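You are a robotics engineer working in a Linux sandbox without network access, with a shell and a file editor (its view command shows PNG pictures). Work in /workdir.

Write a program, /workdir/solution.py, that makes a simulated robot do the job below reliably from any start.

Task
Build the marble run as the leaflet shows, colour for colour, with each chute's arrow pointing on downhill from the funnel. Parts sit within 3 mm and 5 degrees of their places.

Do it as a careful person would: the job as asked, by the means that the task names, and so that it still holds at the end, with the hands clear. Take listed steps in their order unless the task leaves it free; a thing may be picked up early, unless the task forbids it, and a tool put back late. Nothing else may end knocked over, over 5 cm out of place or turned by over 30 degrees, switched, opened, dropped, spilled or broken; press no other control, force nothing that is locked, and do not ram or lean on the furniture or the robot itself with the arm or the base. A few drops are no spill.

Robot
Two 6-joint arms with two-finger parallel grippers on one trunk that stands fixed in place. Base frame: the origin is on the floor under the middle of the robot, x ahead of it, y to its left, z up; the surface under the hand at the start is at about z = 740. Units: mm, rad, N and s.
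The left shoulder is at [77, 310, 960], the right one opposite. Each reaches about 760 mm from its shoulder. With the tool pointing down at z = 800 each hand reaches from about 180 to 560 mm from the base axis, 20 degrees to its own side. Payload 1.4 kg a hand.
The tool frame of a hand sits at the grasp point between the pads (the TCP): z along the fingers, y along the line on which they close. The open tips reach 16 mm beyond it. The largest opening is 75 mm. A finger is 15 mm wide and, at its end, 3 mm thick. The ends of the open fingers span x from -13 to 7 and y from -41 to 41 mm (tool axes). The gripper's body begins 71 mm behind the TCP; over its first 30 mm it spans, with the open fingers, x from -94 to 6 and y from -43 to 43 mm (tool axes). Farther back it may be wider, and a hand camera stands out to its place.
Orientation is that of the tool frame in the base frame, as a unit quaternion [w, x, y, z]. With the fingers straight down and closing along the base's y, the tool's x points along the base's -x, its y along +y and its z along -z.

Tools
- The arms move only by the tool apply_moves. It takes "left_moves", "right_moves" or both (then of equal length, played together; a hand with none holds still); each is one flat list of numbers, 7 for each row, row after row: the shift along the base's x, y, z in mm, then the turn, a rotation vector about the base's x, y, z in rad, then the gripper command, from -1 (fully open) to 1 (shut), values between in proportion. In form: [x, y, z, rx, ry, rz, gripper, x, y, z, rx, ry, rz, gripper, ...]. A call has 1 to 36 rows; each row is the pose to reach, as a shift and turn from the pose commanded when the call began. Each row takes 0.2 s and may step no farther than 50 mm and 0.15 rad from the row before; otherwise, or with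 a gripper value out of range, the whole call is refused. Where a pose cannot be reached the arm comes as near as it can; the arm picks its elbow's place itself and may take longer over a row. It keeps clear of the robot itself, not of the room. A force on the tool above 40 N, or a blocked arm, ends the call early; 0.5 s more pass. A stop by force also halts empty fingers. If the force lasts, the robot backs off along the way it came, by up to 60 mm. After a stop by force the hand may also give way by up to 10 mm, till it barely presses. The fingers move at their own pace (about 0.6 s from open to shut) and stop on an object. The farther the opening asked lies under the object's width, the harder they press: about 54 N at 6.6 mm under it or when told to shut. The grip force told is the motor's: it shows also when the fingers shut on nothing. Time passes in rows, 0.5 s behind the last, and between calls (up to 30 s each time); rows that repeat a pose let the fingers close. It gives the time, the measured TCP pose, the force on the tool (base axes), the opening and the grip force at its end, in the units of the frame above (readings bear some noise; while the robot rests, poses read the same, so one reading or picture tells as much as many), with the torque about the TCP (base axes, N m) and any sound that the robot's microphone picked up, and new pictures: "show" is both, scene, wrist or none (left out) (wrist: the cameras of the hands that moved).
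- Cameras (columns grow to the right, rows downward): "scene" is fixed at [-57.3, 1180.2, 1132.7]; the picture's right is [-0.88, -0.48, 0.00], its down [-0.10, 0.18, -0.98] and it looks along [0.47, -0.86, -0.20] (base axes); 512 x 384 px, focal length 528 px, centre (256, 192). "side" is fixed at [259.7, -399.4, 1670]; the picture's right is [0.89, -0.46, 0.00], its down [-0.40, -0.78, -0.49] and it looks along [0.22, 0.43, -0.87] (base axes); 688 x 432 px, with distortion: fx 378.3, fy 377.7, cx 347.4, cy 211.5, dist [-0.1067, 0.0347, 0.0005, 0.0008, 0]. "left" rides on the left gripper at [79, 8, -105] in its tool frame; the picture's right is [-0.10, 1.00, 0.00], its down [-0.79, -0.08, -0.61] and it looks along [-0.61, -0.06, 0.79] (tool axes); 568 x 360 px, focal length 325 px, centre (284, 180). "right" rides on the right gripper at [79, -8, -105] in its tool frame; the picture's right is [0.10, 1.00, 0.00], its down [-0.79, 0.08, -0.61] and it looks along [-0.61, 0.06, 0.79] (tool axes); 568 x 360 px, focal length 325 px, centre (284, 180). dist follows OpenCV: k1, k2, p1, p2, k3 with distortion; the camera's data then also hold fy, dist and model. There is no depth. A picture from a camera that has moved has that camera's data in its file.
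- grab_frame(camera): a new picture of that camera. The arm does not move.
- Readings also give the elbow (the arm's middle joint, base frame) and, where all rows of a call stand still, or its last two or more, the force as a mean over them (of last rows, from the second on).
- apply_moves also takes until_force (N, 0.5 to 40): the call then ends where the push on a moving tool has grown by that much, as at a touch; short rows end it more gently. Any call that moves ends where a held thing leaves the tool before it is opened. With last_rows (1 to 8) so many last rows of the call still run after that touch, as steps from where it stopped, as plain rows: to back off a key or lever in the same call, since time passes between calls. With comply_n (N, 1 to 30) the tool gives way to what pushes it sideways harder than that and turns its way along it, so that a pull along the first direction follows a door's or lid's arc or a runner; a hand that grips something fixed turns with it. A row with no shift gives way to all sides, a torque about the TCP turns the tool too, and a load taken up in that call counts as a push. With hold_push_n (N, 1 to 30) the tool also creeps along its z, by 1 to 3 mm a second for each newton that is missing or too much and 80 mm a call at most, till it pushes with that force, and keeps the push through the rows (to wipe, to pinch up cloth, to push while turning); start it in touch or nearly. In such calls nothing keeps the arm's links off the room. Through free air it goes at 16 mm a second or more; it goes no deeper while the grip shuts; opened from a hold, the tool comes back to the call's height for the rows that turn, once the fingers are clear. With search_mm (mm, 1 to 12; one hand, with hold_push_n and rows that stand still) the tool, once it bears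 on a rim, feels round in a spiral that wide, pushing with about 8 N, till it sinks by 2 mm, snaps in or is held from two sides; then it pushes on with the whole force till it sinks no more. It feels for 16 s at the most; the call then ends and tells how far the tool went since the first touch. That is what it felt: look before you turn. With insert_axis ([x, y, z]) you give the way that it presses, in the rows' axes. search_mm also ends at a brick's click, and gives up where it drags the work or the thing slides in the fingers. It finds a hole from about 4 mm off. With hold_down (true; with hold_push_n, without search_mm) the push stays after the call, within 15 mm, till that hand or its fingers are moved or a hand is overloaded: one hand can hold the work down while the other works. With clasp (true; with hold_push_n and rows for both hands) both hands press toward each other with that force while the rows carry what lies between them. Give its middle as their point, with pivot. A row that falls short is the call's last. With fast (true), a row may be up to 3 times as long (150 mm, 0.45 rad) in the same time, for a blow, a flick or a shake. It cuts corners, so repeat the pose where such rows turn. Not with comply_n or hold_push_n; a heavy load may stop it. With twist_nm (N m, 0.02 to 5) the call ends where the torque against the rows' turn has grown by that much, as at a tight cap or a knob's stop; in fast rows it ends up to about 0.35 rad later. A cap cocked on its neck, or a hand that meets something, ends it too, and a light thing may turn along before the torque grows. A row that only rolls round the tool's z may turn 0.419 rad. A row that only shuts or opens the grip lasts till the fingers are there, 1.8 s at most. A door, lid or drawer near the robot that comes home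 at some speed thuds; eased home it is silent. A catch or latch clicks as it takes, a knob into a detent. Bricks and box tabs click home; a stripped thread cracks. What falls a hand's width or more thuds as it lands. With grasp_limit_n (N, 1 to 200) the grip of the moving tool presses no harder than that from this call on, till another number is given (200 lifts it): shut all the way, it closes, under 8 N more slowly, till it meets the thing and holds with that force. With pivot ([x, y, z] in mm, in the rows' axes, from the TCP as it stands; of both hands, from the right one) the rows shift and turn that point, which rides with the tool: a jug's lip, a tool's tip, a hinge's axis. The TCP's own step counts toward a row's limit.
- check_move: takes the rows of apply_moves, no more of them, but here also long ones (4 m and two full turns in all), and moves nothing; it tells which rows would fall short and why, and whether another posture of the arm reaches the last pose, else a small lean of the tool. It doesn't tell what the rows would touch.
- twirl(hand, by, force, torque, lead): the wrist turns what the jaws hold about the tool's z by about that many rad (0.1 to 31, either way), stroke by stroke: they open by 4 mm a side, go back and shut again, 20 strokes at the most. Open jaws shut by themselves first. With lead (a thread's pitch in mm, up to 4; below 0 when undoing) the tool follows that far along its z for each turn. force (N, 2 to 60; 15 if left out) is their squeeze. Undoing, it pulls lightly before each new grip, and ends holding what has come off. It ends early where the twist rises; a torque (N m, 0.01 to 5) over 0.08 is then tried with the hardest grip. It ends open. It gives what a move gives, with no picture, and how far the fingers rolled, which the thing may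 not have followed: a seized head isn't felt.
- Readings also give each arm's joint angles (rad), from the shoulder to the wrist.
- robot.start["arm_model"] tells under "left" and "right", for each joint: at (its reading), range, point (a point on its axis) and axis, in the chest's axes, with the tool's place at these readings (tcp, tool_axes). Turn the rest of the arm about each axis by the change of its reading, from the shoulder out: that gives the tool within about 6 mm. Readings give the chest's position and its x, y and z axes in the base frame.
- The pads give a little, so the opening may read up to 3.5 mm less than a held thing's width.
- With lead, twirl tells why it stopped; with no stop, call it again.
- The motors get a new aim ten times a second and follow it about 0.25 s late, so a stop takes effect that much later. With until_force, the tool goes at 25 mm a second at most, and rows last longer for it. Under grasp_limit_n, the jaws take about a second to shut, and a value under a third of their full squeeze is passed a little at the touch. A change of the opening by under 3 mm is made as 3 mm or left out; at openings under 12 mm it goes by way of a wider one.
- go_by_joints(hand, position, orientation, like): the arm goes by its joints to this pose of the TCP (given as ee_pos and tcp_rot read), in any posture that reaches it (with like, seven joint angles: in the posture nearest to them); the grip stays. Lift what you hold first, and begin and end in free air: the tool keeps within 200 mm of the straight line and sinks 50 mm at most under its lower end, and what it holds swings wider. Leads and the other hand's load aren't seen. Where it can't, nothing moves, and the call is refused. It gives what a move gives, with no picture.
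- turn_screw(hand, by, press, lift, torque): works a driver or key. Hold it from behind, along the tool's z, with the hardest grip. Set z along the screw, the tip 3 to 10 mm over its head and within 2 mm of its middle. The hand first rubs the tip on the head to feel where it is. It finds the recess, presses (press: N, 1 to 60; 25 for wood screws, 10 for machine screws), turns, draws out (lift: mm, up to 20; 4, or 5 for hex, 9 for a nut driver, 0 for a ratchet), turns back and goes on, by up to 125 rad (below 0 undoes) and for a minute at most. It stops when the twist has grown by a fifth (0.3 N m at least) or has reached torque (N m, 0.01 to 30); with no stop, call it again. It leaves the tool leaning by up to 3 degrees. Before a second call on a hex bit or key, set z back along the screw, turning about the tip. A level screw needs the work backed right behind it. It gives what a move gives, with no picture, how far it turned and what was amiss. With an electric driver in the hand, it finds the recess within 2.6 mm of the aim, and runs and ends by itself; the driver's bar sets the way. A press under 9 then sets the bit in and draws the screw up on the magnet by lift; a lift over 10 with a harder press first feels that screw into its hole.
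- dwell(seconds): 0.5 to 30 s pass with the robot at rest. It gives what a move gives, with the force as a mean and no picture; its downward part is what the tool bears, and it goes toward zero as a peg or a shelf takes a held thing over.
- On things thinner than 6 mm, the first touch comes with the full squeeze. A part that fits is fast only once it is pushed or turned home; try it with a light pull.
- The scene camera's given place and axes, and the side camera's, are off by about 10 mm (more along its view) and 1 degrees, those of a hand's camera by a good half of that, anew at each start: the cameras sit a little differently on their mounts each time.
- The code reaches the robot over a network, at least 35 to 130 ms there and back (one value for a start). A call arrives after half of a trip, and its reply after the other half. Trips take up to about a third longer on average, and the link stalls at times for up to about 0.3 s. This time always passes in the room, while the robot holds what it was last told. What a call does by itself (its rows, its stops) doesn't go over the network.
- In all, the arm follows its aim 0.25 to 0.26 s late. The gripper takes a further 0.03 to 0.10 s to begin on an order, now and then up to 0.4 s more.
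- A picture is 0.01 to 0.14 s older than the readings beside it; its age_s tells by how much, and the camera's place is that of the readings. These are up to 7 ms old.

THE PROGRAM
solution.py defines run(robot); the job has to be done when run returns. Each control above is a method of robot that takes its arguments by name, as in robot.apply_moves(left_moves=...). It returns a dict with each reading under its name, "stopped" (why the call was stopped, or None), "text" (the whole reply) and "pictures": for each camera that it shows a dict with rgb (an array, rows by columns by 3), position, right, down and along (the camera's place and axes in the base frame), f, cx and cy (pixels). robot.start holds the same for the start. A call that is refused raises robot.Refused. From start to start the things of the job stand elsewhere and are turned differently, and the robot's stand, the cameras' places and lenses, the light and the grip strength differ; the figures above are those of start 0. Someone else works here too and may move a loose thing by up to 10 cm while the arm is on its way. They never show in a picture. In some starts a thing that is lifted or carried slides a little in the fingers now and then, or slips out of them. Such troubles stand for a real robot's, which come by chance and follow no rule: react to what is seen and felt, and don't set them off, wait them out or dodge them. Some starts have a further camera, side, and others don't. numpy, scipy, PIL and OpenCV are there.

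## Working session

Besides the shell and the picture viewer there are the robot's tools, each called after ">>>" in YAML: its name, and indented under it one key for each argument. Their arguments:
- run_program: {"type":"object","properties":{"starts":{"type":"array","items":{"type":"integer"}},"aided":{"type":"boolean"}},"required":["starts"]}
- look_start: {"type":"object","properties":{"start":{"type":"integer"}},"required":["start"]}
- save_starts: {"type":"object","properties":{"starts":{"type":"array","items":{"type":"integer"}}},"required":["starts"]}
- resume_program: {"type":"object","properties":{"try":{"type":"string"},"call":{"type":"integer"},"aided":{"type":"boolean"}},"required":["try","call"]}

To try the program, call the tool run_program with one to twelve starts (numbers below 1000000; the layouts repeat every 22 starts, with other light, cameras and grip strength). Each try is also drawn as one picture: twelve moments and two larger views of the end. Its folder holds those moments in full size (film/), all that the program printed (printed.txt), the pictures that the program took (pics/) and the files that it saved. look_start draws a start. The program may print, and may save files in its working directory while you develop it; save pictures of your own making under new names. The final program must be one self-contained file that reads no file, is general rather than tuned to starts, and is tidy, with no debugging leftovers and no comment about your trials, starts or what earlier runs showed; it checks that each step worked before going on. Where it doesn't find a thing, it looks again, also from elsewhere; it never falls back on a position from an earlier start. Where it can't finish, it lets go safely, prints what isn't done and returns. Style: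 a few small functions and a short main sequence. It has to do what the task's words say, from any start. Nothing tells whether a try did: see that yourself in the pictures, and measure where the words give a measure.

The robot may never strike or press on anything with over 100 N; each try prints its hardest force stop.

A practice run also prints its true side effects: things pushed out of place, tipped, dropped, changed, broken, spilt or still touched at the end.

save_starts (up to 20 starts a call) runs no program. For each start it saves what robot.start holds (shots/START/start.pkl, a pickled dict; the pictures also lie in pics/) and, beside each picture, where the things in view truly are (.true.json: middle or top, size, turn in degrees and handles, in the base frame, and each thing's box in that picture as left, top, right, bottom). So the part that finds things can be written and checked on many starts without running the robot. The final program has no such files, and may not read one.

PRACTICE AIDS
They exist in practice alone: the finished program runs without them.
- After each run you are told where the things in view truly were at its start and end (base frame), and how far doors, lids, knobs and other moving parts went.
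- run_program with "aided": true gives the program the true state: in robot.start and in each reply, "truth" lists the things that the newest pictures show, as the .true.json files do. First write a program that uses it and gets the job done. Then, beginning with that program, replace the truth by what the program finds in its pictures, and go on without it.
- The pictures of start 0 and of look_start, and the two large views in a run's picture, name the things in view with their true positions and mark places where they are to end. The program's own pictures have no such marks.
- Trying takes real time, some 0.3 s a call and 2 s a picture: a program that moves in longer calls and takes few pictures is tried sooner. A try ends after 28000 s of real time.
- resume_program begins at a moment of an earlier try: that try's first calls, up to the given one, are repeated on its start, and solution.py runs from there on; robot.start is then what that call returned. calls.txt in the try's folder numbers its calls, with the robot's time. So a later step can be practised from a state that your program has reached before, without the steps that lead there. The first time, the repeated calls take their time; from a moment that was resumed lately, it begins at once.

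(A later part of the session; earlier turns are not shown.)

```bash
cd /workdir; cat src/b_vision.py | head -330
```

```text
# ---------------------------------------------------------------- pictures

# For each colour, rows of weights on a pixel's log(rgb + 0.05), rgb and 1: the best row wins.
COLOURS = {
    "red": [(5.5, -9.5, -8.7, 34.9, -51.9, 51.7, -34.8)],
    "orange": [(16.8, 7.6, -32.6, -32.9, -52.8, 124.1, -31),
               (-4.3, 8.6, -21.1, 42.4, -26, 20.3, -45.6)],
    "yellow": [(2, 26.1, -46.4, -46.5, -38, 143.4, -49.9),
               (-6.8, 34.9, -31.9, -32.4, 24, 23.3, -16.3)],
    "green": [(-14.6, 45.1, -29, -67, -2.7, 73, 4.8)],
    "teal": [(-22.7, 30.4, -7.3, -66.6, 1.4, 62.2, 7.8)],
    "blue": [(-15.4, 12.6, 5.6, -40.3, -79.7, 113, 14)],
    "purple": [(2.4, -3.6, -0.3, -30.7, -102, 137.1, 2.4)],
    "pink": [(5.6, -1.7, -8.3, 8.3, -110.5, 122.5, -10.7)],
    "pale": [(-2, 12.9, -9.4, -45.6, -33.9, 83, 10.6),
             (-2.1, 14.6, -15.7, -23.5, -41.5, 75.8, -8.3)],
    "table": [(1.6, 18.7, -21.7, -37.1, -52.9, 82.1, 2.8),
              (-2.1, 14.5, -15.4, -23.3, -41.6, 74.1, -7.4),
              (1.6, 17.1, -4.7, -12.4, -45.3, 7.6, 32.5),
              (0, 0, 0, 0, 0, 0, 0)],
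}
SHADE = {name: i for i, name in enumerate(COLOURS)}
FOCAL, NEAREST, CENTRE, SIZE = 324.8, 8.0, np.array([283.5, 179.5]), np.array([568, 360])

# A piece of a thing as drawn, points on its visible outline, and how well it shows in a picture.
Patch = namedtuple("Patch", "distance thing shade pixels points")
Outline = namedtuple("Outline", "points pixels normals shades")
Match = namedtuple("Match", "area share fill bare edges support")


def to_pixels(points):
    return CENTRE + FOCAL * points[..., :2] / np.maximum(points[..., 2:], 1)


def sample(image, pixels, outside=None):
    border = cv2.BORDER_REPLICATE if outside is None else cv2.BORDER_CONSTANT
    return cv2.remap(image, pixels.astype(np.float32), None, cv2.INTER_LINEAR,
                     borderMode=border, borderValue=outside or 0)


def across(image, pixels, normals, steps):
    return sample(image, pixels[:, None] + steps[:, None] * normals[:, None])


def classify(rgb):
    """For each colour, a map of how likely the pixels are to have it."""
    soft = cv2.GaussianBlur(rgb, (0, 0), 0.7).reshape(-1, 3).T
    features = np.vstack([np.log(soft + 0.05), soft, np.ones_like(soft[:1])])
    scores = [np.float32(rows) @ features for rows in COLOURS.values()]
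    highest = np.vstack(scores).max(0)
    odds = np.array([np.exp(np.maximum(score - highest, -30)).sum(0) for score in scores])
    return (odds / odds.sum(0)).reshape(-1, *rgb.shape[:2])


def finger_edges(mount, gap):
    """Points on the fingers' outlines, and their normals in the picture."""
    counts = (24, 3, 2, 10, 18) if gap > 20 else (0, 0, 2, 10, 18)
    points = along(FINGER, counts)
    ahead = points + 0.01 * np.repeat(np.diff(FINGER, axis=0), counts, 0)
    points, ahead = both_fingers(points, gap), both_fingers(ahead, gap)
    tangents = to_pixels(moved(inverse(mount), ahead)) - to_pixels(moved(inverse(mount), points))
    return points, tangents[:, ::-1] * (1, -1) / norm(tangents, axis=1)[:, None]


def contrast(slopes, pixels, normals):
    return norm(sum(sample(slopes[i], pixels) * normals[..., i, None] for i in (X, Y)), axis=-1)


def find_mount(side, shots):
    """Where the hand camera really sits, from the fingers in pictures at several openings."""
    nominal, slopes = nominal_mount(side), []
    for gap, rgb in shots:
        soft = cv2.GaussianBlur(np.sqrt(rgb.astype(np.float32) / 255), (0, 0), 1.0)
        slopes.append((gap, (cv2.Sobel(soft, -1, 1, 0) / 8, cv2.Sobel(soft, -1, 0, 1) / 8)))

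    def best_shift(depth):
        shifts, score = grid(np.arange(-14, 14.1, 0.7), np.arange(-14, 14.1, 0.7), (depth,)), 0
        for gap, slope in slopes:
            points, normals = finger_edges(nominal, gap)
            edge = contrast(slope, to_pixels(moved(inverse(nominal), points) - shifts[:, None]), normals)
            score = score + (edge / (edge + 0.02)).mean(1)
        return score.max(), tuple(shifts[score.argmax()])

    def misfit(change):
        errors = [((to_pixels(moved(inverse(nominal @ twist(change)), points)) - pixels) * normals).sum(1)
                  * weights for points, pixels, normals, weights in found]
        errors = 2 * np.concatenate(errors)
        return np.r_[np.sign(errors) * np.sqrt(np.log1p(errors ** 2)) / 2, change / np.repeat((6, 0.01), 3)]

    change = np.r_[max(best_shift(depth) for depth in range(-20, 21, 2))[1], 0, 0, 0]
    for reach in (4, 2.5, 2.5):
        mount, steps, found = nominal @ twist(change), np.arange(-reach, reach + 0.1, 0.25), []
        for gap, slope in slopes:
            points, normals = finger_edges(mount, gap)
            pixels = to_pixels(moved(inverse(mount), points))
            edge = contrast(slope, pixels[:, None] + steps[:, None] * normals[:, None], normals[:, None])
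            peak = edge.max(1)
            ridge = np.maximum(edge - 0.7 * peak[:, None], 1e-9)
            offsets = ridge @ steps / ridge.sum(1)
            found.append((points, pixels + offsets[:, None] * normals, normals, peak / (peak + 0.02)))
        change = least_squares(misfit, change, x_scale=np.repeat((1, 0.005), 3), max_nfev=15).x
    return nominal @ twist(change)


def finger_mask(mount, gap):
    mask = np.zeros(SIZE[::-1], np.uint8)
    fingers = both_fingers(np.vstack([FINGER, [(5.8, 23.7, -64), (-70, 2, -64)]]), gap)
    rail = np.array([(9, -70, -62), (9, 70, -62), (-60, 70, -66), (-60, -70, -66.0)])
    for corners in np.split(fingers, 2) + [rail]:
        cv2.fillPoly(mask, [np.rint(to_pixels(moved(inverse(mount), corners))).astype(np.int32)], 1)
    return cv2.dilate(mask, np.ones((7, 7), np.uint8)) > 0


class View:
    """A picture of a hand camera, and the comparison of things with it."""

    def __init__(self, arm, rgb):
        self.arm, rgb = arm, rgb.astype(np.float32) / 255
        self.light, self.shades = rgb ** 2.2, classify(rgb)
        self.hidden = finger_mask(arm.mount, arm.gap)
        self.patches = self.labels = None

    @property
    def camera(self):
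        return self.arm.pose @ self.arm.mount

    def draw(self, things):
        """Paints the things' pieces from back to front; labels tells the piece at each pixel."""
        to_camera, self.patches = inverse(self.camera), []
        for thing in things:
            pose = thing.pose
            for colour, piece in thing.visible_pieces():
                points = moved(pose, piece)
                seen = moved(to_camera, points)
                pixels = CENTRE + FOCAL * seen[:, :2] / np.maximum(seen[:, 2:], NEAREST)
                if seen[:, Z].max() > NEAREST and (pixels.max(0) > 0).all() and (pixels.min(0) < SIZE).all():
                    hull = cv2.convexHull(pixels.astype(np.float32), returnPoints=False)[:, 0]
                    distance = np.inf if colour == "pale" else norm(seen.mean(0))
                    self.patches.append(Patch(distance, thing, SHADE[colour], pixels[hull], points[hull]))
        self.patches.sort(key=lambda patch: -patch.distance)
        self.labels = np.full(SIZE[::-1], -1, np.int16)
        for label, patch in enumerate(self.patches):
            cv2.fillConvexPoly(self.labels, np.rint(patch.pixels * 16).astype(np.int32), label, shift=4)
        self.painted = np.array([patch.shade for patch in self.patches] + [-1])

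    def owned(self, things):
        return np.array([patch.thing in things for patch in self.patches] + [False])

    def outline(self, thing):
        """Where the drawn thing borders on something farther back of another colour."""
        rows = [np.zeros((0, 6))]
        for label in np.flatnonzero(self.owned([thing])):
            patch = self.patches[label]
            sides = np.roll(patch.pixels, -1, 0) - patch.pixels
            lengths = np.maximum(norm(sides, axis=1), 1e-6)
            ends = np.cumsum(lengths)
            steps = np.arange(0, ends[-1] - 1e-3, max(8 if patch.shade == SHADE["pale"] else 3, ends[-1] / 500))
            i = np.searchsorted(ends, steps, "right")
            back = ((ends[i] - steps) / lengths[i])[:, None]
            points = patch.points[i] * back + np.roll(patch.points, -1, 0)[i] * (1 - back)
            rows.append(np.c_[points, sides[i, ::-1] * (1, -1) / lengths[i, None], np.full(len(i), label)])
        rows = np.vstack(rows)
        seen = moved(inverse(self.camera), rows[:, :3])
        pixels = to_pixels(seen)
        inside = ((pixels > 5) & (pixels < SIZE - 6)).all(1) & (seen[:, Z] > 5 * NEAREST)
        pixels, normals, label = pixels[inside], rows[inside, 3:5], rows[inside, 5].astype(int)
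        inner, edge, outer = (tuple(np.rint(pixels + step * normals).astype(int).T[::-1]) for step in (-1.5, 0, 2.5))
        inner, outer, shades = self.labels[inner], self.labels[outer], self.painted[label]
        keep = (self.owned([thing])[inner] & (self.painted[inner] == shades) & (outer < label)
                & (self.painted[outer] != shades) & ~self.hidden[edge])
        return Outline(rows[inside, :3][keep], pixels[keep], normals[keep], shades[keep])

    def edges(self, outline, reach):
        """How far outside each outline point its colour really ends, and whether it does."""
        if not len(outline.pixels):
            return np.zeros(0), np.zeros(0, bool)
        steps, width = np.arange(-reach - 3, reach + 3.1, 0.5), 6
        shade = np.zeros((len(outline.pixels), len(steps) + 1), np.float32)
        for index in np.unique(outline.shades):
            own = outline.shades == index
            shade[own, 1:] = across(self.shades[index], outline.pixels[own], outline.normals[own], steps)
        sums, i = np.cumsum(shade, 1), np.arange(width, len(steps) - width)
        drops = (sums[:, i] - sums[:, i - width] - sums[:, i + width + 1] + sums[:, i + 1]) / width
        best = np.argmax(drops * (1 - 0.3 * (steps[i] / reach) ** 2), 1)
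        rough, fine = steps[i][best], np.arange(-2.5, 2.6, 0.25)
        light = across(self.light, outline.pixels + rough[:, None] * outline.normals, outline.normals, fine)
        light = light - light[:, -2:].mean(1, keepdims=True)
        step = light[:, :2].mean(1, keepdims=True)
        share = np.clip((light * step).sum(2) / ((step * step).sum(2) + 1e-8), 0, 1)
        offsets = rough - 2.5 + 0.25 * (share.sum(1) - share[:, [0, -1]].mean(1))
        return offsets, drops[np.arange(len(best)), best] > 0.4

    def sensitivity(self, outline):
        """How far each outline point moves outward in the picture with a twist of its thing."""
        camera = self.camera
        seen = moved(inverse(camera), outline.points)
        slope = np.c_[outline.normals, -(outline.normals * seen[:, :2]).sum(1) / seen[:, Z]]
        slope = (slope * FOCAL / seen[:, 2:]) @ camera[:3, :3].T
        return np.c_[slope, np.cross(outline.points, slope)]

    def best_shift(self, things, radius):
        """The shift in pixels that brings the drawn things best onto their colours."""
        coloured = self.owned(things) & (self.painted != SHADE["pale"])
        pixels = np.argwhere(coloured[self.labels] & ~self.hidden)
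        pixels = pixels[::len(pixels) // 500 + 1]
        shades = self.painted[self.labels[tuple(pixels.T)]]
        shifts = grid(*[np.arange(-radius, radius + 1, 3)] * 2)
        scores = -0.1 * (len(pixels) + 1) * (norm(shifts, axis=1) / radius) ** 2
        for index in np.unique(shades):
            image = np.where(self.hidden, np.float32(0.5), self.shades[index])
            scores += sample(image, pixels[shades == index, ::-1] + shifts[:, None], 0.5).sum(1)
        return shifts[scores.argmax()]

    def match(self, thing):
        """How much of the drawn thing is visible, has its colour, is bare and has its edges."""
        rows, columns = np.nonzero(self.owned([thing])[self.labels] & ~self.hidden)
        own = self.shades[self.painted[self.labels[rows, columns]], rows, columns]
        bare = self.shades[SHADE["table"], rows, columns]
        if thing.kind != "base":
            bare = bare + self.shades[SHADE["pale"], rows, columns]
        offsets, found = self.edges(self.outline(thing), 3)
        area, edges = len(rows), len(found)
        visible = np.float32(self.owned([thing])[self.labels] & ~self.hidden)
        share = self.votes(visible, thing.pose[None], core_points(thing.kind))[0]
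        return Match(area, share, own.sum() / max(area, 1), bare.sum() / max(area, 1), edges,
                     (found & (abs(offsets) < 1.6)).sum() / max(edges, 1))

    def unexplained(self, colour):
        """A map with 1 where the colour shows but isn't drawn, 0 where it may be covered, else -1."""
        painted = self.painted[self.labels]
        drawn = cv2.dilate(np.uint8(painted == SHADE[colour]), np.ones((7, 7), np.uint8)) > 0
        free = np.uint8((self.shades[SHADE[colour]] > 0.5) & ~drawn & ~self.hidden)
        free = cv2.morphologyEx(free, cv2.MORPH_OPEN, np.ones((3, 3), np.uint8)) > 0
        covered = self.hidden | drawn | ((painted >= 0) & (painted != SHADE["pale"]))
        return np.select([free, covered], [1, 0], -1).astype(np.float32)

    def votes(self, image, poses, points):
        """The mean of a map over the points, for each pose."""
        seen = moved((inverse(self.camera) @ poses).astype(np.float32), np.float32(points))
        return np.concatenate([sample(image, to_pixels(some), 0.0).mean(1)
                               for some in np.array_split(seen, len(seen) // 30000 + 1)])

    def on_level(self, pixel, height):
        """Where the line of sight through a pixel meets a level plane, if it does."""
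        camera = self.camera
        ray = camera[:3, :3] @ np.r_[(pixel - CENTRE) / FOCAL, 1]
        return camera[:3, 3] + ray * (height - camera[Z, 3]) / ray[Z] if ray[Z] < -0.08 else None


# ---------------------------------------------------------------- the world

STOCK = Counter(place[:2] for place in PLACES)
ROUGH_TO_FINE, SWELL = (14, 9, 5, 3, 2), 0.6

# The attitudes in which each kind can lie on the table when it isn't upright.
FALLEN = {
    "column": [turn(Y, np.pi / 2), turn(Y, np.pi)],
    "turret": [turn(Y, 1.24), turn(Y, np.pi / 2), turn(Y, 2.23)],
    "funnel": [turn(Y, 1.1), turn(Y, np.pi)],
    "chute": [turn(X, np.pi / 2), turn(X, -np.pi / 2), turn(X, np.pi)],
}


def spread(level, height, tilt, yaw):
    """The covariance of a thing's pose, in its own axes."""
    return np.diag(np.square([level, level, height, tilt, tilt, yaw]))


RESTING, SEATED = spread(20, 0.4, 0.004, 0.3), spread(0.6, 0.3, 0.004, 0.005)
RELEASED, ANYHOW = spread(0.8, 3, 0.03, 0.01), spread(15, 15, 0.3, 0.3)


def in_fingers(thing):
    """The covariance of a held part: it may sag and swing, but hardly moves toward the camera."""
    axes, contact = thing.local[:3, :3].T, inverse(thing.local)[:3, 3]
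    turning = 0.06 if thing.kind == "funnel" else 0.025
    shifts = [0.4 * axes[:, X], 1.5 * axes[:, Y], 0.4 * axes[:, Z], (0, 0, 1.5)]
    turns = [turning * axes[:, X], (0.008 if thing.kind in ("column", "turret") else 0.03) * axes[:, Y], turning * axes[:, Z]]
    modes = np.array([(*way, 0, 0, 0) for way in shifts] + [(*np.cross(contact, axis), *axis) for axis in turns])
    return modes.T @ modes


def carriers(member):
    return [] if member is None else [member] + carriers(member.carrier)


def fit(view, scene, subjects, members, prior, reaches, shifts=None):
    """Moves the members (arms and things) so that the subjects' outlines meet their edges in the
    picture: an iterated Kalman update. Returns the members' new covariance."""
    for reach in reaches:
        view.draw(scene)
        motions, terms = [member.motion() for member in members], []
        for thing in subjects:
            outline, chain = view.outline(thing), carriers(thing)
            if shifts:
                offsets = outline.normals @ shifts[thing]
                found = np.ones(len(offsets), bool)
            else:
                offsets, found = view.edges(outline, reach)
            if found.sum() > 4:
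                link = np.hstack([motion * ((member in chain) - (member is view.arm))
                                  for member, motion in zip(members, motions)])
                terms.append((link, view.sensitivity(outline)[found], offsets[found]))
        change = np.concatenate([member.change for member in members])
        step, noise = 0 * change, reach / 4
        for _ in range(3):
            information, pull = 0 * prior, 0 * change
            for link, rows, offsets in terms:
                weights = 1 / (3 * (noise ** 2 + (offsets - rows @ (link @ step)) ** 2))
                weighted = weights[:, None] * rows
                swelling = np.outer(weights, weighted.sum(0)) / (weights.sum() + 1 / SWELL ** 2)
                information += link.T @ ((weighted - swelling).T @ rows) @ link
                pull += link.T @ ((weighted - swelling).T @ offsets)
            posterior = np.linalg.solve(np.eye(len(step)) + prior @ information, prior)
            step = posterior @ (pull + information @ change) - change
        for member, share in zip(members, np.split(step, np.cumsum([len(m.change) for m in members]))):
            member.correct(share)
            member.change = member.change + share
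    return (posterior + posterior.T) / 2


def judged(match):
    return match.area > 150 and match.edges > 12


def shows(match, support=0.5):
    return judged(match) and match.fill > 0.6 and match.support > support


class World:
```

```bash
cd /workdir; cat src/b_vision.py | tail -n +331
```

```text
    """All that is known: the arms' errors and the things' poses, with their joint covariance."""

    def __init__(self, arms):
        self.arms, self.things, self.base, self.pictures = arms, [], None, 0
        self.covariance = block_diag(*[arm.first_spread() for arm in arms])

    def span(self, member):
        members = self.arms + self.things
        start = sum(len(other.change) for other in members[:members.index(member)])
        return slice(start, start + len(member.change))

    def loosen(self, member, covariance):
        self.covariance[self.span(member), self.span(member)] += covariance

    def put(self, thing, pose, covariance, carrier=None):
        """Starts the estimate of a thing afresh."""
        if thing not in self.things:
            self.things.append(thing)
            self.covariance = np.pad(self.covariance, (0, 6))
        thing.carrier, thing.change = carrier, np.zeros(6)
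        thing.local = thing.held = pose if carrier is None else inverse(carrier.pose) @ pose
        self.covariance[self.span(thing)] = self.covariance[:, self.span(thing)] = 0
        self.loosen(thing, covariance)

    def take(self, part, arm, hold, grip):
        """The fingers have closed on a part and have pushed this point of it to their middle."""
        aside = moved(inverse(arm.pose) @ part.pose, [grip])[0, Y]
        part.place, part.hold = None, hold
        self.put(part, shift(-aside * arm.pose[:3, Y]) @ part.pose, ANYHOW, arm)

    def let_go(self, part, place):
        pose = part.pose if place is None else turned_like(part.kind, self.goal(place), part.pose)
        self.put(part, on_table(part.kind, pose) if place is None else pose, RELEASED)

    def goal(self, place):
        """Where a part is to sit: on its place, as far off it as what it stands in is."""
        pose, offsets = self.base.pose @ seat(place), []
        for foot in moved(pose, FEET[place.kind]):
            below = [top - foot for thing in self.things if thing.place is not None
                     for top in moved(thing.pose, FEET[thing.kind] + (0, 0, STOREY))]
            offsets.append(next((offset for offset in below if norm(offset) < 5), np.zeros(3)))
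        return shift(np.mean(offsets, 0)) @ pose

    def empty_places(self, colour, kind):
        return [place for place in PLACES if place[:2] == (colour, kind) and not self.seated(place)]

    def adopt(self):
        """Counts the parts that are seen to sit in a place as built in."""
        for part in self.loose():
            for place in self.empty_places(part.colour, part.kind):
                if part.seen == self.pictures and in_place(part.pose, self.goal(place), part.kind):
                    self.put(part, part.pose, SEATED, self.base)
                    part.place, part.plugged = place, False

    def forget(self, thing):
        for axis in (0, 1):
            self.covariance = np.delete(self.covariance, self.span(thing), axis)
        self.things.remove(thing)

    def parts(self, colour, kind):
        return [thing for thing in self.things if (thing.colour, thing.kind) == (colour, kind)]

    def loose(self):
        return [thing for thing in self.things if thing.carrier is None and thing is not self.base]

    def complete(self):
        return self.base is not None and len(self.things) > sum(STOCK.values())

    def seated(self, place):
        return next((thing for thing in self.things if thing.place == place), None)

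    def update(self, view):
        """Brings all estimates in line with a new picture."""
        self.pictures += 1
        self.age(view.arm)
        posterior = self.track(view, 30 if view.arm.located else 72)
        if self.find_base(view):
            posterior = self.track(view, 12)
        if self.base is not None and view.arm.located and self.recheck(view) | self.discover(view):
            posterior = self.fit_all(view, ROUGH_TO_FINE[2:])
        self.covariance = posterior
        self.check_arrows(view)
        self.adopt()

    def age(self, arm):
        """Allows for what may have changed since the last picture."""
        self.loosen(arm, arm.drift())
        for member in self.arms + self.things:
            member.change = 0 * member.change
        for thing in self.things:
            if thing.place is not None:
                self.put(thing, self.base.pose @ seat(thing.place), SEATED, self.base)
            elif thing.carrier is None:
                self.loosen(thing, spread(0.4, 0, 0, 0.004))
            else:
                self.put(thing, thing.carrier.pose @ thing.held, in_fingers(thing), thing.carrier)

    def fit_all(self, view, reaches, shifts=None):
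        return fit(view, self.things, self.things, self.arms + self.things, self.covariance, reaches, shifts)

    def track(self, view, radius):
        view.draw(self.things)
        standing = [thing for thing in self.things if thing.carrier is not view.arm]
        offset = view.best_shift(standing, radius)
        self.fit_all(view, (8,), {thing: offset * (thing in standing) for thing in self.things})
        return self.fit_all(view, ((20,) if radius > 40 else ()) + ROUGH_TO_FINE)

    def refit(self, view, thing, pose, covariance):
        """Fits one thing alone, from a guess. Returns its pose and match, and leaves it as it was."""
        before = thing.local, thing.change
        thing.local = pose if thing.carrier is None else inverse(thing.carrier.pose) @ pose
        thing.change = np.zeros(6)
        scene = self.things + [thing] * (thing not in self.things)
        fit(view, scene, [thing], [thing], covariance, ROUGH_TO_FINE)
        view.draw(scene)
        result = thing.pose, view.match(thing)
        thing.local, thing.change = before
        return result

    def find_base(self, view):
        """Searches the whole table for the base, unless it is where it was thought to be."""
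        if self.base is not None:
            view.draw(self.things)
            match = view.match(self.base)
            view.arm.located |= shows(match)
            if shows(match, 0.35) or (view.arm.located and (match.area < 4000 or match.edges < 40)):
                return False
        base, arm = self.base or Thing("white", "base", np.eye(4)), view.arm
        poses = (shift(grid(np.arange(400, 800, 12), np.arange(-300, 300, 12), (TABLE,)))[:, None]
                 @ turn(Z, np.radians(np.arange(0, 360, 10)))).reshape(-1, 4, 4)
        maps = np.where(view.hidden, 0, 2 * view.shades - 1).astype(np.float32)
        marks = [(SHADE[name], lathe([(11, 20)], *at)[::12]) for name, at in SOCKETS.items()]
        marks.append((SHADE["pale"], grid((-80, 0, 80), (-80, 0, 80), (6,))))
        options, wrist = [], arm.first_spread()[3 + WRIST] / JOINT_ERROR[WRIST] ** 2
        for lean in (0,) if arm.located else (-0.1, -0.05, 0, 0.05, 0.1):
            arm.correct(lean * wrist)
            votes = sum(view.votes(maps[shade], poses, points) for shade, points in marks)
            arm.correct(-lean * wrist)
            options.append((votes.max(), lean, votes.argmax()))
        votes, lean, best = max(options)
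        if votes < 2:
            return False
        arm.correct(lean * wrist)
        arm.change = arm.change + lean * wrist
        self.base, arm.located = base, True
        self.put(base, poses[best], RESTING)
        return True

    def recheck(self, view):
        """Follows the parts that aren't where they were thought to be, or gives them up."""
        view.draw(self.things)
        changed = False
        for thing, match in [(thing, view.match(thing)) for thing in self.things]:
            if shows(match):
                thing.seen = self.pictures
            elif judged(match) and thing is not self.base:
                changed |= self.follow(view, thing, match)
        return changed

    def follow(self, view, thing, match):
        upright = thing.carrier is None and thing.pose[Z, Z] > 0.99
        for covariance in [RESTING] * int(upright) + [ANYHOW]:
            pose, better = self.refit(view, thing, thing.pose, covariance)
            if shows(better, max(0.6, match.support + 0.2)) and better.edges > 0.6 * match.edges:
                if thing.place is not None and not in_place(pose, self.goal(thing.place), thing.kind):
                    thing.place = thing.carrier = None
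                self.put(thing, pose, covariance, thing.carrier)
                thing.seen = self.pictures
                return True
        gone = match.bare > 0.45 and match.fill < 0.4
        if (gone and thing.carrier not in self.arms) or (match.share > 0.6 and thing.carrier is None):
            self.forget(thing)
            return True
        return False

    def discover(self, view):
        """Looks for parts in the patches of colour that no known thing accounts for."""
        changed = False
        view.draw(self.things)
        for colour in sorted({colour for colour, _ in STOCK}):
            image = view.unexplained(colour)
            _, blobs, stats, middles = cv2.connectedComponentsWithStats(np.uint8(image > 0))
            for blob in 1 + np.argsort(-stats[1:, cv2.CC_STAT_AREA])[:5]:
                spot, area = view.on_level(middles[blob], TABLE + 28), (image[blobs == blob] > 0).sum()
                if spot is None or norm(spot[:2]) > 900:
                    continue
                if area * (norm(spot - view.camera[:3, 3]) / FOCAL) ** 2 > 600 and area > 120:
                    changed |= self.identify(view, colour, image, spot)
                    view.draw(self.things)
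                    image = view.unexplained(colour)
        return changed

    def identify(self, view, colour, image, spot):
        kinds = [kind for shade, kind in STOCK if shade == colour]
        missing = [kind for kind in kinds if len(self.parts(colour, kind)) < STOCK[colour, kind]]
        standing = ((kind, pose) for kind in kinds for pose in guesses(view, kind, np.eye(4), image, spot))
        built_in = ((kind, self.goal(place)) for kind in missing for place in self.empty_places(colour, kind)
                    if view.votes(image, self.goal(place)[None], core_points(kind))[0] > 0.3)
        lying = ((kind, pose) for kind in missing for attitude in FALLEN[kind]
                 for pose in guesses(view, kind, attitude, image, spot))
        for choices, covariance in ((standing, RESTING), (built_in, ANYHOW / 25), (lying, ANYHOW / 9)):
            found = []
            for kind, guess in choices:
                thing = Thing(colour, kind, np.eye(4))
                pose, match = self.refit(view, thing, guess, covariance)
                if shows(match, 0.6 if kind in missing else 0.75) and match.edges > 20:
                    found.append((match.support ** 2 * match.fill * match.edges ** 0.5, thing, pose, match))
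            if found:
                _, thing, pose, match = max(found, key=lambda entry: entry[0])
                clear = match.share > (0.85 if choices is lying else 0.65)
                return clear and self.admit(thing, pose, covariance, thing.kind in missing)
        return False

    def admit(self, thing, pose, covariance, missing):
        """Takes in a new part, in place of the one longest unseen if its stock is complete."""
        if not missing:
            stale = [other for other in self.parts(thing.colour, thing.kind)
                     if other in self.loose() and other.seen < self.pictures]
            if not stale:
                return False
            self.forget(min(stale, key=lambda other: other.seen))
        self.put(thing, pose, covariance)
        thing.seen = self.pictures
        return True

    def check_arrows(self, view):
        """Gathers evidence on which way the troughs of the loose chutes slope."""
        chutes = [thing for thing in self.loose() if thing.kind == "chute" and thing.pose[Z, Z] > 0.9]
        for sign in (1, -1):
            view.draw(self.things)
            for chute in chutes:
                match = view.match(chute)
                chute.arrow += sign * match.support * match.edges
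            for chute in chutes:
                chute.local = chute.local @ turn(Z, np.pi)
        for chute in chutes:
            if chute.arrow < 0:
                chute.arrow = -chute.arrow
                self.put(chute, chute.pose @ turn(Z, np.pi), RESTING)


@lru_cache(None)
def core_points(kind):
    return np.vstack([lathe([(0.8 * r, z)], x, y)[::8] for x, y, z, r, _ in DRUMS[kind]])


def guesses(view, kind, attitude, image, spot):
    """The likeliest poses near a spot for a part in this attitude, either way round."""
    symmetric = kind != "chute" and abs(attitude[Z, Z]) > 0.99
    yaws = np.radians(np.arange(0, 1 if symmetric else 360, 10))
    centred = on_table(kind, attitude @ shift((0, 0, -29)))
    offsets = np.arange(-60, 61, 4 if symmetric else 6)
    poses = shift(grid(offsets + spot[X], offsets + spot[Y], (0,)))[:, None] @ turn(Z, yaws) @ centred
    votes = view.votes(image, poses.reshape(-1, 4, 4), core_points(kind)).reshape(poses.shape[:2])
    best, yaw = np.unravel_index(votes.argmax(), votes.shape)
    if votes.max() < 0.45:
        return []
    return [poses[best, yaw]] + ([] if symmetric else [poses[best, (yaw + 18) % 36]])


def in_place(pose, goal, kind):
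    """Whether a part at this pose has gone all the way down into its place."""
    off = moved(inverse(goal) @ pose, FEET[kind]) - FEET[kind]
    return (-6 < off[:, Z].min() and off[:, Z].max() < 2.4 and norm(off[:, :2], axis=1).max() < 5
            and pose[Z, Z] > np.cos(0.06))
```

```bash
cd /workdir; cat src/c_planning.py
```

```text
# ---------------------------------------------------------------- free room

CELL, ROOMY = 2.5, 40
ROOM_CORNER, ROOM_CELLS = np.array([200.0, -680.0, TABLE - 10]), np.array([280, 544, 136])


def pillars(kind, pose):
    """A thing as pillars that rise from the table: rows of x, y, top and radius."""
    drums = np.array(DRUMS[kind], float)
    level, slant = abs(pose[Z, Z]), norm(pose[:2, Z])
    middle, radius, half = moved(pose, drums[:, :3]), drums[:, 3], drums[:, 4]
    return np.c_[middle[:, :2], middle[:, Z] + half * level + radius * slant,
                 np.hypot(radius, half * slant)]


def pillar_distance(x, y, z, pillar):
    beside, above = np.hypot(x - pillar[0], y - pillar[1]) - pillar[3], z - pillar[2]
    outside = np.hypot(np.maximum(beside, 0), np.maximum(above, 0))
    return outside + np.minimum(np.maximum(beside, above), 0)


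class Room:
    """The distance from any point to the table and to the things on it."""

    def __init__(self, things):
        axes = [(ROOM_CORNER[i] + CELL * np.arange(ROOM_CELLS[i])).astype(np.float32) for i in range(3)]
        self.cells = np.full(ROOM_CELLS, ROOMY, np.int8)
        for thing in things:
            for pillar in pillars(thing.kind, thing.pose).astype(np.float32):
                reach = pillar[3] + ROOMY
                i, j = (slice(*np.searchsorted(axes[a], pillar[a] + (-reach, reach) * np.ones(2)))
                        for a in (X, Y))
                k = slice(np.searchsorted(axes[Z], pillar[2] + ROOMY))
                distance = pillar_distance(axes[X][i, None, None], axes[Y][j, None], axes[Z][k], pillar)
                self.cells[i, j, k] = np.minimum(self.cells[i, j, k], np.rint(distance))

    def from_things(self, points):
        index = np.clip(np.rint((points - ROOM_CORNER) / CELL).astype(int), 0, ROOM_CELLS - 1)
        return self.cells[index[..., X], index[..., Y], index[..., Z]].min(-1)

    def clearance(self, points):
        return np.minimum(self.from_things(points), points[..., Z].min(-1) - TABLE)


def part_points(kind):
    """Points on the outside of a part."""
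    return np.vstack([lathe([(r, z - half), (r, z + half)], x, y)[::8] for x, y, z, r, half in DRUMS[kind]])


# ---------------------------------------------------------------- grasps and routes

# Where the pads close on each kind: the lines they meet at, the width there, the opening to come
# with, the top of that stretch and, with their costs, the heights the fingertips may come down to.
Hold = namedtuple("Hold", "lines width opening top depths")
HOLDS = {
    "column": Hold([(0, 0)], 35, 54, 58, {24: 0, 36: 0.3, 46: 2, 51: 6}),
    "turret": Hold([(0, 0)], 44, 62, 30, {15: 0, 20: 0.7, 23: 3}),
    "funnel": Hold([(0, -38), (0, 38)], 4, 24, 58, {50.5: 0}),
    "chute": Hold([(-55, 0), (55, 0)], 35, 54, 58, {28: 0, 38: 0.4, 45: 1}),
}
# The heights on its axis at which a part that has fallen over is taken.
WAISTS = {"column": (26, 42), "turret": (26,), "funnel": (19,), "chute": (49,)}
HOVER, MOVE_COST, HOPELESS = 14.0, 8.0, 300.0
TIP, INWARD = FINGER[1:3].mean(0) * (1, 0, 1), np.array([-0.35, 0, -0.94])

# Ways to hold a part: the tool's poses in the part's frame, their costs and the hold they share.
Grasps = namedtuple("Grasps", "tools costs hold")
Leg = namedtuple("Leg", "cost part arm grasp hold start end place")


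def upright(pose):
    return pose[Z, Z] > 0.95


def grasp_from_above(hold, line, turning, depth):
    x, y, _ = moved(turning, [TIP + INWARD * min(13, 0.6 * (hold.top - depth))])[0]
    return shift((line[X] - x, line[Y] - y, depth - moved(turning, FINGER[1:3])[:, Z].min())) @ turning


@lru_cache(None)
def grasps(kind, standing):
    hold = HOLDS[kind] if standing or kind != "funnel" else HOLDS["column"]
    headings = np.radians(np.arange(0, 360, 10)) if kind == "chute" else [0.0]
    if standing:
        pitches = np.arange(10, 56, 9) if kind == "chute" else np.r_[10:46:7, 48:73:2]
        options = [(grasp_from_above(hold, line, aim(heading, np.radians(pitch)), depth),
                    cost + ((pitch - 30) / 22) ** 2)
                   for line, heading, pitch in product(hold.lines, headings, pitches)
                   for depth, cost in hold.depths.items()]
    else:
        options = [(shift((*line, waist)) @ aim(heading, pitch) @ shift(-TIP - 8 * INWARD), 0.0)
                   for line, heading, waist in product(hold.lines, headings[::3], WAISTS[kind])
                   for pitch in np.radians(np.arange(-170, 181, 10))]
    tools, costs = map(np.array, zip(*options))
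    free = clear_of_itself(kind, hold, tools)
    return Grasps(tools[free], costs[free], hold)


def clear_of_itself(kind, hold, tools):
    """Whether the hand touches the part nowhere but where it grips it."""
    mount, free = nominal_mount("left"), np.ones(len(tools), bool)
    hand = np.vstack([hand_points(mount, gap) for gap in (hold.width, hold.opening)])
    x, y, z = np.moveaxis(moved(tools, hand), -1, 0)
    for centre_x, _, centre_z, radius, half in DRUMS[kind]:
        gripped = centre_x * tools[:, X, 3] >= 1500 if kind == "chute" else radius < 23 or hold.width < 5
        distance = pillar_distance(x, y, abs(z - centre_z), (centre_x, 0, half, radius)).min(1)
        free &= gripped | (distance >= (15 if abs(centre_x) > 50 else 4))
    return free


def tool_costs(arm, tools, opening, room, caution=1):
    """The cost of working with the tool in each of these poses; infinite where it can't."""
    margin = np.minimum(arm.leeway(tools), arm.leeway(raised(tools, HOVER)))
    usable = margin > 0.04 * caution
    costs, tools = np.full(margin.shape, np.inf), tools[usable]
    q, hand = solve_joints(arm.side, tools), moved(tools, hand_points(arm.mount, opening))
    clearance = np.min([room.from_things(hand), 1.3 * (hand[..., Z].min(-1) - TABLE),
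                        room.clearance(forearm_points(arm.side, q)) - 10], 0)
    crowding = np.where(clearance >= 3 * caution, (12 / np.maximum(clearance, 1.0)) ** 2, np.inf)
    sight = moved(tools, np.linspace(arm.mount[:3, 3], (0, 0, 0), 10)[1:7])
    costs[usable] = (crowding + 6 * (room.from_things(sight) < 4) + (0.22 / margin[usable]) ** 1.5
                     + (q[:, 4] / 0.6) ** 2 + (q[:, 5] / 1.5) ** 2)
    return costs


class Stop:
    """A pose of a part, with the cost of each arm's holding it there by each grasp."""

    def __init__(self, kind, pose, ways, arms, room, place=None, turns=72):
        yaws = np.zeros(1) if kind == "chute" else np.arange(turns) * 2 * np.pi / turns
        self.pose, self.poses, self.place = pose, pose @ turn(Z, yaws), place
        costs = np.array([tool_costs(arm, self.poses[:, None] @ ways.tools, ways.hold.opening, room)
                          for arm in arms])
        self.costs, self.best = costs.min(1), costs.argmin(1)


class Mover:
    """Finds the ways to carry one part among the other things."""

    def __init__(self, part, arms, things):
        self.part, self.arms = part, arms
        self.room = Room([thing for thing in things if thing is not part])
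        self.ways = grasps(part.kind, upright(part.pose))
        if part.carrier in arms:
            self.arms, hold = [part.carrier], part.hold
            self.ways = Grasps(inverse(part.local)[None], np.zeros(1), hold)
        self.start = self.stop(part.pose)
        if part.carrier in arms:
            self.start.costs[:] = 0

    def stop(self, pose, place=None, turns=72):
        stop = Stop(self.part.kind, pose, self.ways, self.arms, self.room, place, turns)
        if place and self.room.from_things(moved(pose, FEET[place.kind] + (0, 0, SPIGOT + 8))) <= 0:
            stop.costs += np.inf
        return stop

    def leg(self, start, end):
        """The cheapest way to carry the part from one stop to another in one grasp."""
        costs = start.costs + end.costs + self.ways.costs + MOVE_COST
        best = arm, grasp = np.unravel_index(np.argmin(costs), costs.shape)
        return Leg(costs[best], self.part, self.arms[arm], self.ways.tools[grasp], self.ways.hold,
                   start.poses[start.best[best]], end.poses[end.best[best]], end.place)

    def spots(self, attitude=np.eye(4), avoid=()):
        """Stops on the open table in front of the robot, clear of the points to avoid."""
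        kind, stops = self.part.kind, []
        yaws = np.arange(0, 360, 360 if kind != "chute" and upright(attitude) else 30)
        for yaw in np.radians(yaws):
            poses = (shift(grid(np.arange(420, 601, 30), np.arange(-450, 451, 30), (0,)))
                     @ turn(Z, yaw) @ on_table(kind, attitude @ shift((0, 0, -29))))
            points = moved(poses, part_points(kind))
            free = (self.room.from_things(points) >= 22) & (points[..., X].min(-1) > 385)
            for point in avoid:
                free &= norm(points[..., :2] - point[:2], axis=-1).min(-1) > 25
            chosen = poses[free][::free.sum() // (80 if len(yaws) == 1 else 16) + 1]
            stops += [self.stop(pose, None, 24) for pose in chosen]
        return stops

    def best(self, routes):
        return min(routes, key=total, default=[self.leg(self.start, self.start)._replace(cost=np.inf)])

    def aside(self, avoid=()):
        """The cheapest legs that stand the part on the open table, turning it lying if need be."""
        spots = self.spots(avoid=avoid)
        legs = self.best([self.leg(self.start, spot)] for spot in spots)
        if upright(self.part.pose) or total(legs) < 4 * MOVE_COST:
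            return legs
        middles = self.spots(FALLEN[self.part.kind][0], avoid)
        return self.best([legs] + [[self.leg(self.start, middle), self.leg(middle, spot)]
                                   for middle in middles for spot in spots[::4]])

    def route(self, goal, place, perches=()):
        """The cheapest legs to a place, by way of the table or of another place if need be."""
        if not upright(self.part.pose):
            return self.aside()
        end = self.stop(goal, place)
        legs = [self.leg(self.start, end)]
        if total(legs) < 2.6 * MOVE_COST or np.isinf([self.start.costs.min(), end.costs.min()]).any():
            return legs
        middles = self.spots() + [self.stop(*perch) for perch in perches]
        return self.best([legs] + [[self.leg(self.start, middle), self.leg(middle, end)]
                                   for middle in middles])


def total(legs):
    return min(sum(leg.cost for leg in legs), HOPELESS)


def taken_up(leg):
    """Points of the room that the hand and the part take up at both ends of a leg."""
    hand = moved(leg.grasp, hand_points(leg.arm.mount, leg.hold.opening))
    return np.vstack([moved(leg.start, hand), moved(leg.end, np.vstack([hand, part_points(leg.part.kind)]))])


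class Planner:
    """Chooses the next leg."""

    def __init__(self, world):
        self.world, self.arms = world, world.arms

    def open_places(self):
        """The places still empty in the first step of the leaflet that isn't finished."""
        empty = ([place for place in step if not self.world.seated(place)] for step in LEAFLET)
        return next((places for places in empty if places), [])

    def route(self, part, place, things):
        perches = [(self.world.goal(other), other) for other in self.open_places()
                   if other[:2] == place[:2] and other != place]
        return Mover(part, self.arms, things).route(self.world.goal(place), place, perches)

    def cost_later(self, part):
        """What it will cost to bring a part to the last place of its kind, when the run has grown."""
        world = self.world
        last = world.empty_places(part.colour, part.kind)[-1]
        before, after = PLACES[:PLACES.index(last)], PLACES[PLACES.index(last):]
        things = [world.base] + [Thing(*place[:2], world.goal(place)) for place in before]
        things += [thing for thing in world.loose()
                   if any(place[:2] == (thing.colour, thing.kind) != last[:2] for place in after)]
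        return total(Mover(part, self.arms, things).route(world.goal(last), last))

    def make_way(self, part, place, cost):
        """Legs that take a loose thing out of the way of a part, if that is worth it."""
        loose = [thing for thing in self.world.loose() if thing is not part]
        ideal = self.route(part, place, [thing for thing in self.world.things if thing not in loose])
        if total(ideal) > cost - 3 * MOVE_COST:
            return None
        needed = taken_up(ideal[0])
        blockers = sorted(loose, key=lambda thing: Room([thing]).from_things(needed))
        for thing in blockers[:3]:
            if Room([thing]).from_things(needed) < 10:
                legs = Mover(thing, self.arms, self.world.things).aside(needed[needed[:, Z] < TABLE + 80])
                if total(legs) + total(ideal) < cost:
                    return legs
        return None

    def legs_for(self, place):
        """The way to fill a place, with the part that would suffer most from being left for later."""
        step = next(step for step in LEAFLET if place in step)
        parts = [part for part in self.world.parts(*place[:2])
                 if part.place is None or part.place in step[step.index(place):]]
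        options = []
        for part in parts:
            legs = self.route(part, place, self.world.things)
            cost = total(legs) + (MOVE_COST if part.place else 0)
            if cost > 4.5 * MOVE_COST and (way := self.make_way(part, place, cost)):
                legs, cost = way, total(way) + 3 * MOVE_COST
            if total(legs) < HOPELESS:
                spare = len(parts) > 1 and len(self.world.empty_places(*place[:2])) > 1
                later = self.cost_later(part) if spare and not part.place else 2 * MOVE_COST
                options.append((cost - 0.9 * later, legs))
        return min(options, key=lambda option: option[0], default=(0, None))[1]

    def next_leg(self):
        for place in self.open_places():
            if legs := self.legs_for(place):
                return legs[0]
        raise Trouble("no part can be brought to its place")

    def way_out(self, part):
        """A leg that gets rid of a held part: to the table if it can, else to an open place."""
        mover = Mover(part, self.arms, self.world.things)
        stops = mover.spots(part.pose @ shift(-part.pose[:3, 3] @ part.pose[:3, :3]) if not upright(part.pose) else np.eye(4))
        stops += [mover.stop(self.world.goal(place), place) for place in self.open_places()
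                  if place[:2] == (part.colour, part.kind)]
        legs = [mover.leg(mover.start, stop) for stop in stops]
        return min(legs, key=lambda leg: leg.cost + 30 * bool(leg.place) + norm(leg.end[:3, 3] - part.pose[:3, 3]) / 100)


# ---------------------------------------------------------------- ways through the air

def between(first, last):
    count = int(abs(last - first).max() / 0.025) + 2
    return np.linspace(first, last, count)


def climb(arm, pose, height, retreat):
    """Joint angles for rising from a pose, as upright as the reach allows, then drawing in."""
    bend = min(bend_of(arm.joints_for(pose)), 0.45)
    poses = shift(np.linspace((0, 0, 0), (0, 0, height), int(height / 8) + 1)) @ pose
    inward = (shoulder(arm.side) - pose[:3, 3]) * (1, 1, 0)
    drawn = shift(np.linspace((0, 0, 0), retreat * inward / norm(inward), retreat // 10 + 1))
    return arm.joints_for(np.concatenate([poses, drawn @ poses[-1]]), bend)


def clearances(arm, path, points, room):
    poses = arm.pose_at(path)
    return np.minimum(room.clearance(moved(poses, points)),
                      room.clearance(forearm_points(arm.side, solve_joints(arm.side, poses))))


def toil(arm, path, points, room):
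    """The length of a path, each stretch counting the more the closer it passes by something."""
    steps = norm(np.diff(arm.pose_at(path)[:, :3, 3], axis=0), axis=1) + 60 * norm(np.diff(path, axis=0), axis=1)
    low = moved(arm.pose_at(path), points)[..., Z].min(-1) < TABLE + 72
    close = (ROOMY / np.clip(clearances(arm, path, points, room), 0.5, ROOMY)) ** 3
    return steps @ (1 + 6 * low + close)[1:]


def way(arm, goal, points, room):
    """The joint angles on the best way to a pose: up, across and down."""
    ends, paths = (arm.pose, goal), []
    lowest = min(pose[Z, 3] for pose in ends)
    for lift, *retreats in product((0, 20, 40, 65, 95, 130, 170, 220, 280, 340), (0, 80), (0, 80)):
        up, down = (climb(arm, pose, max(lowest + lift - pose[Z, 3], 0), retreat)
                    for pose, retreat in zip(ends, retreats))
        paths.append(np.vstack([up, between(up[-1], down[-1]), down[::-1]]))
    return min(paths, key=lambda path: toil(arm, path, points, room))
```

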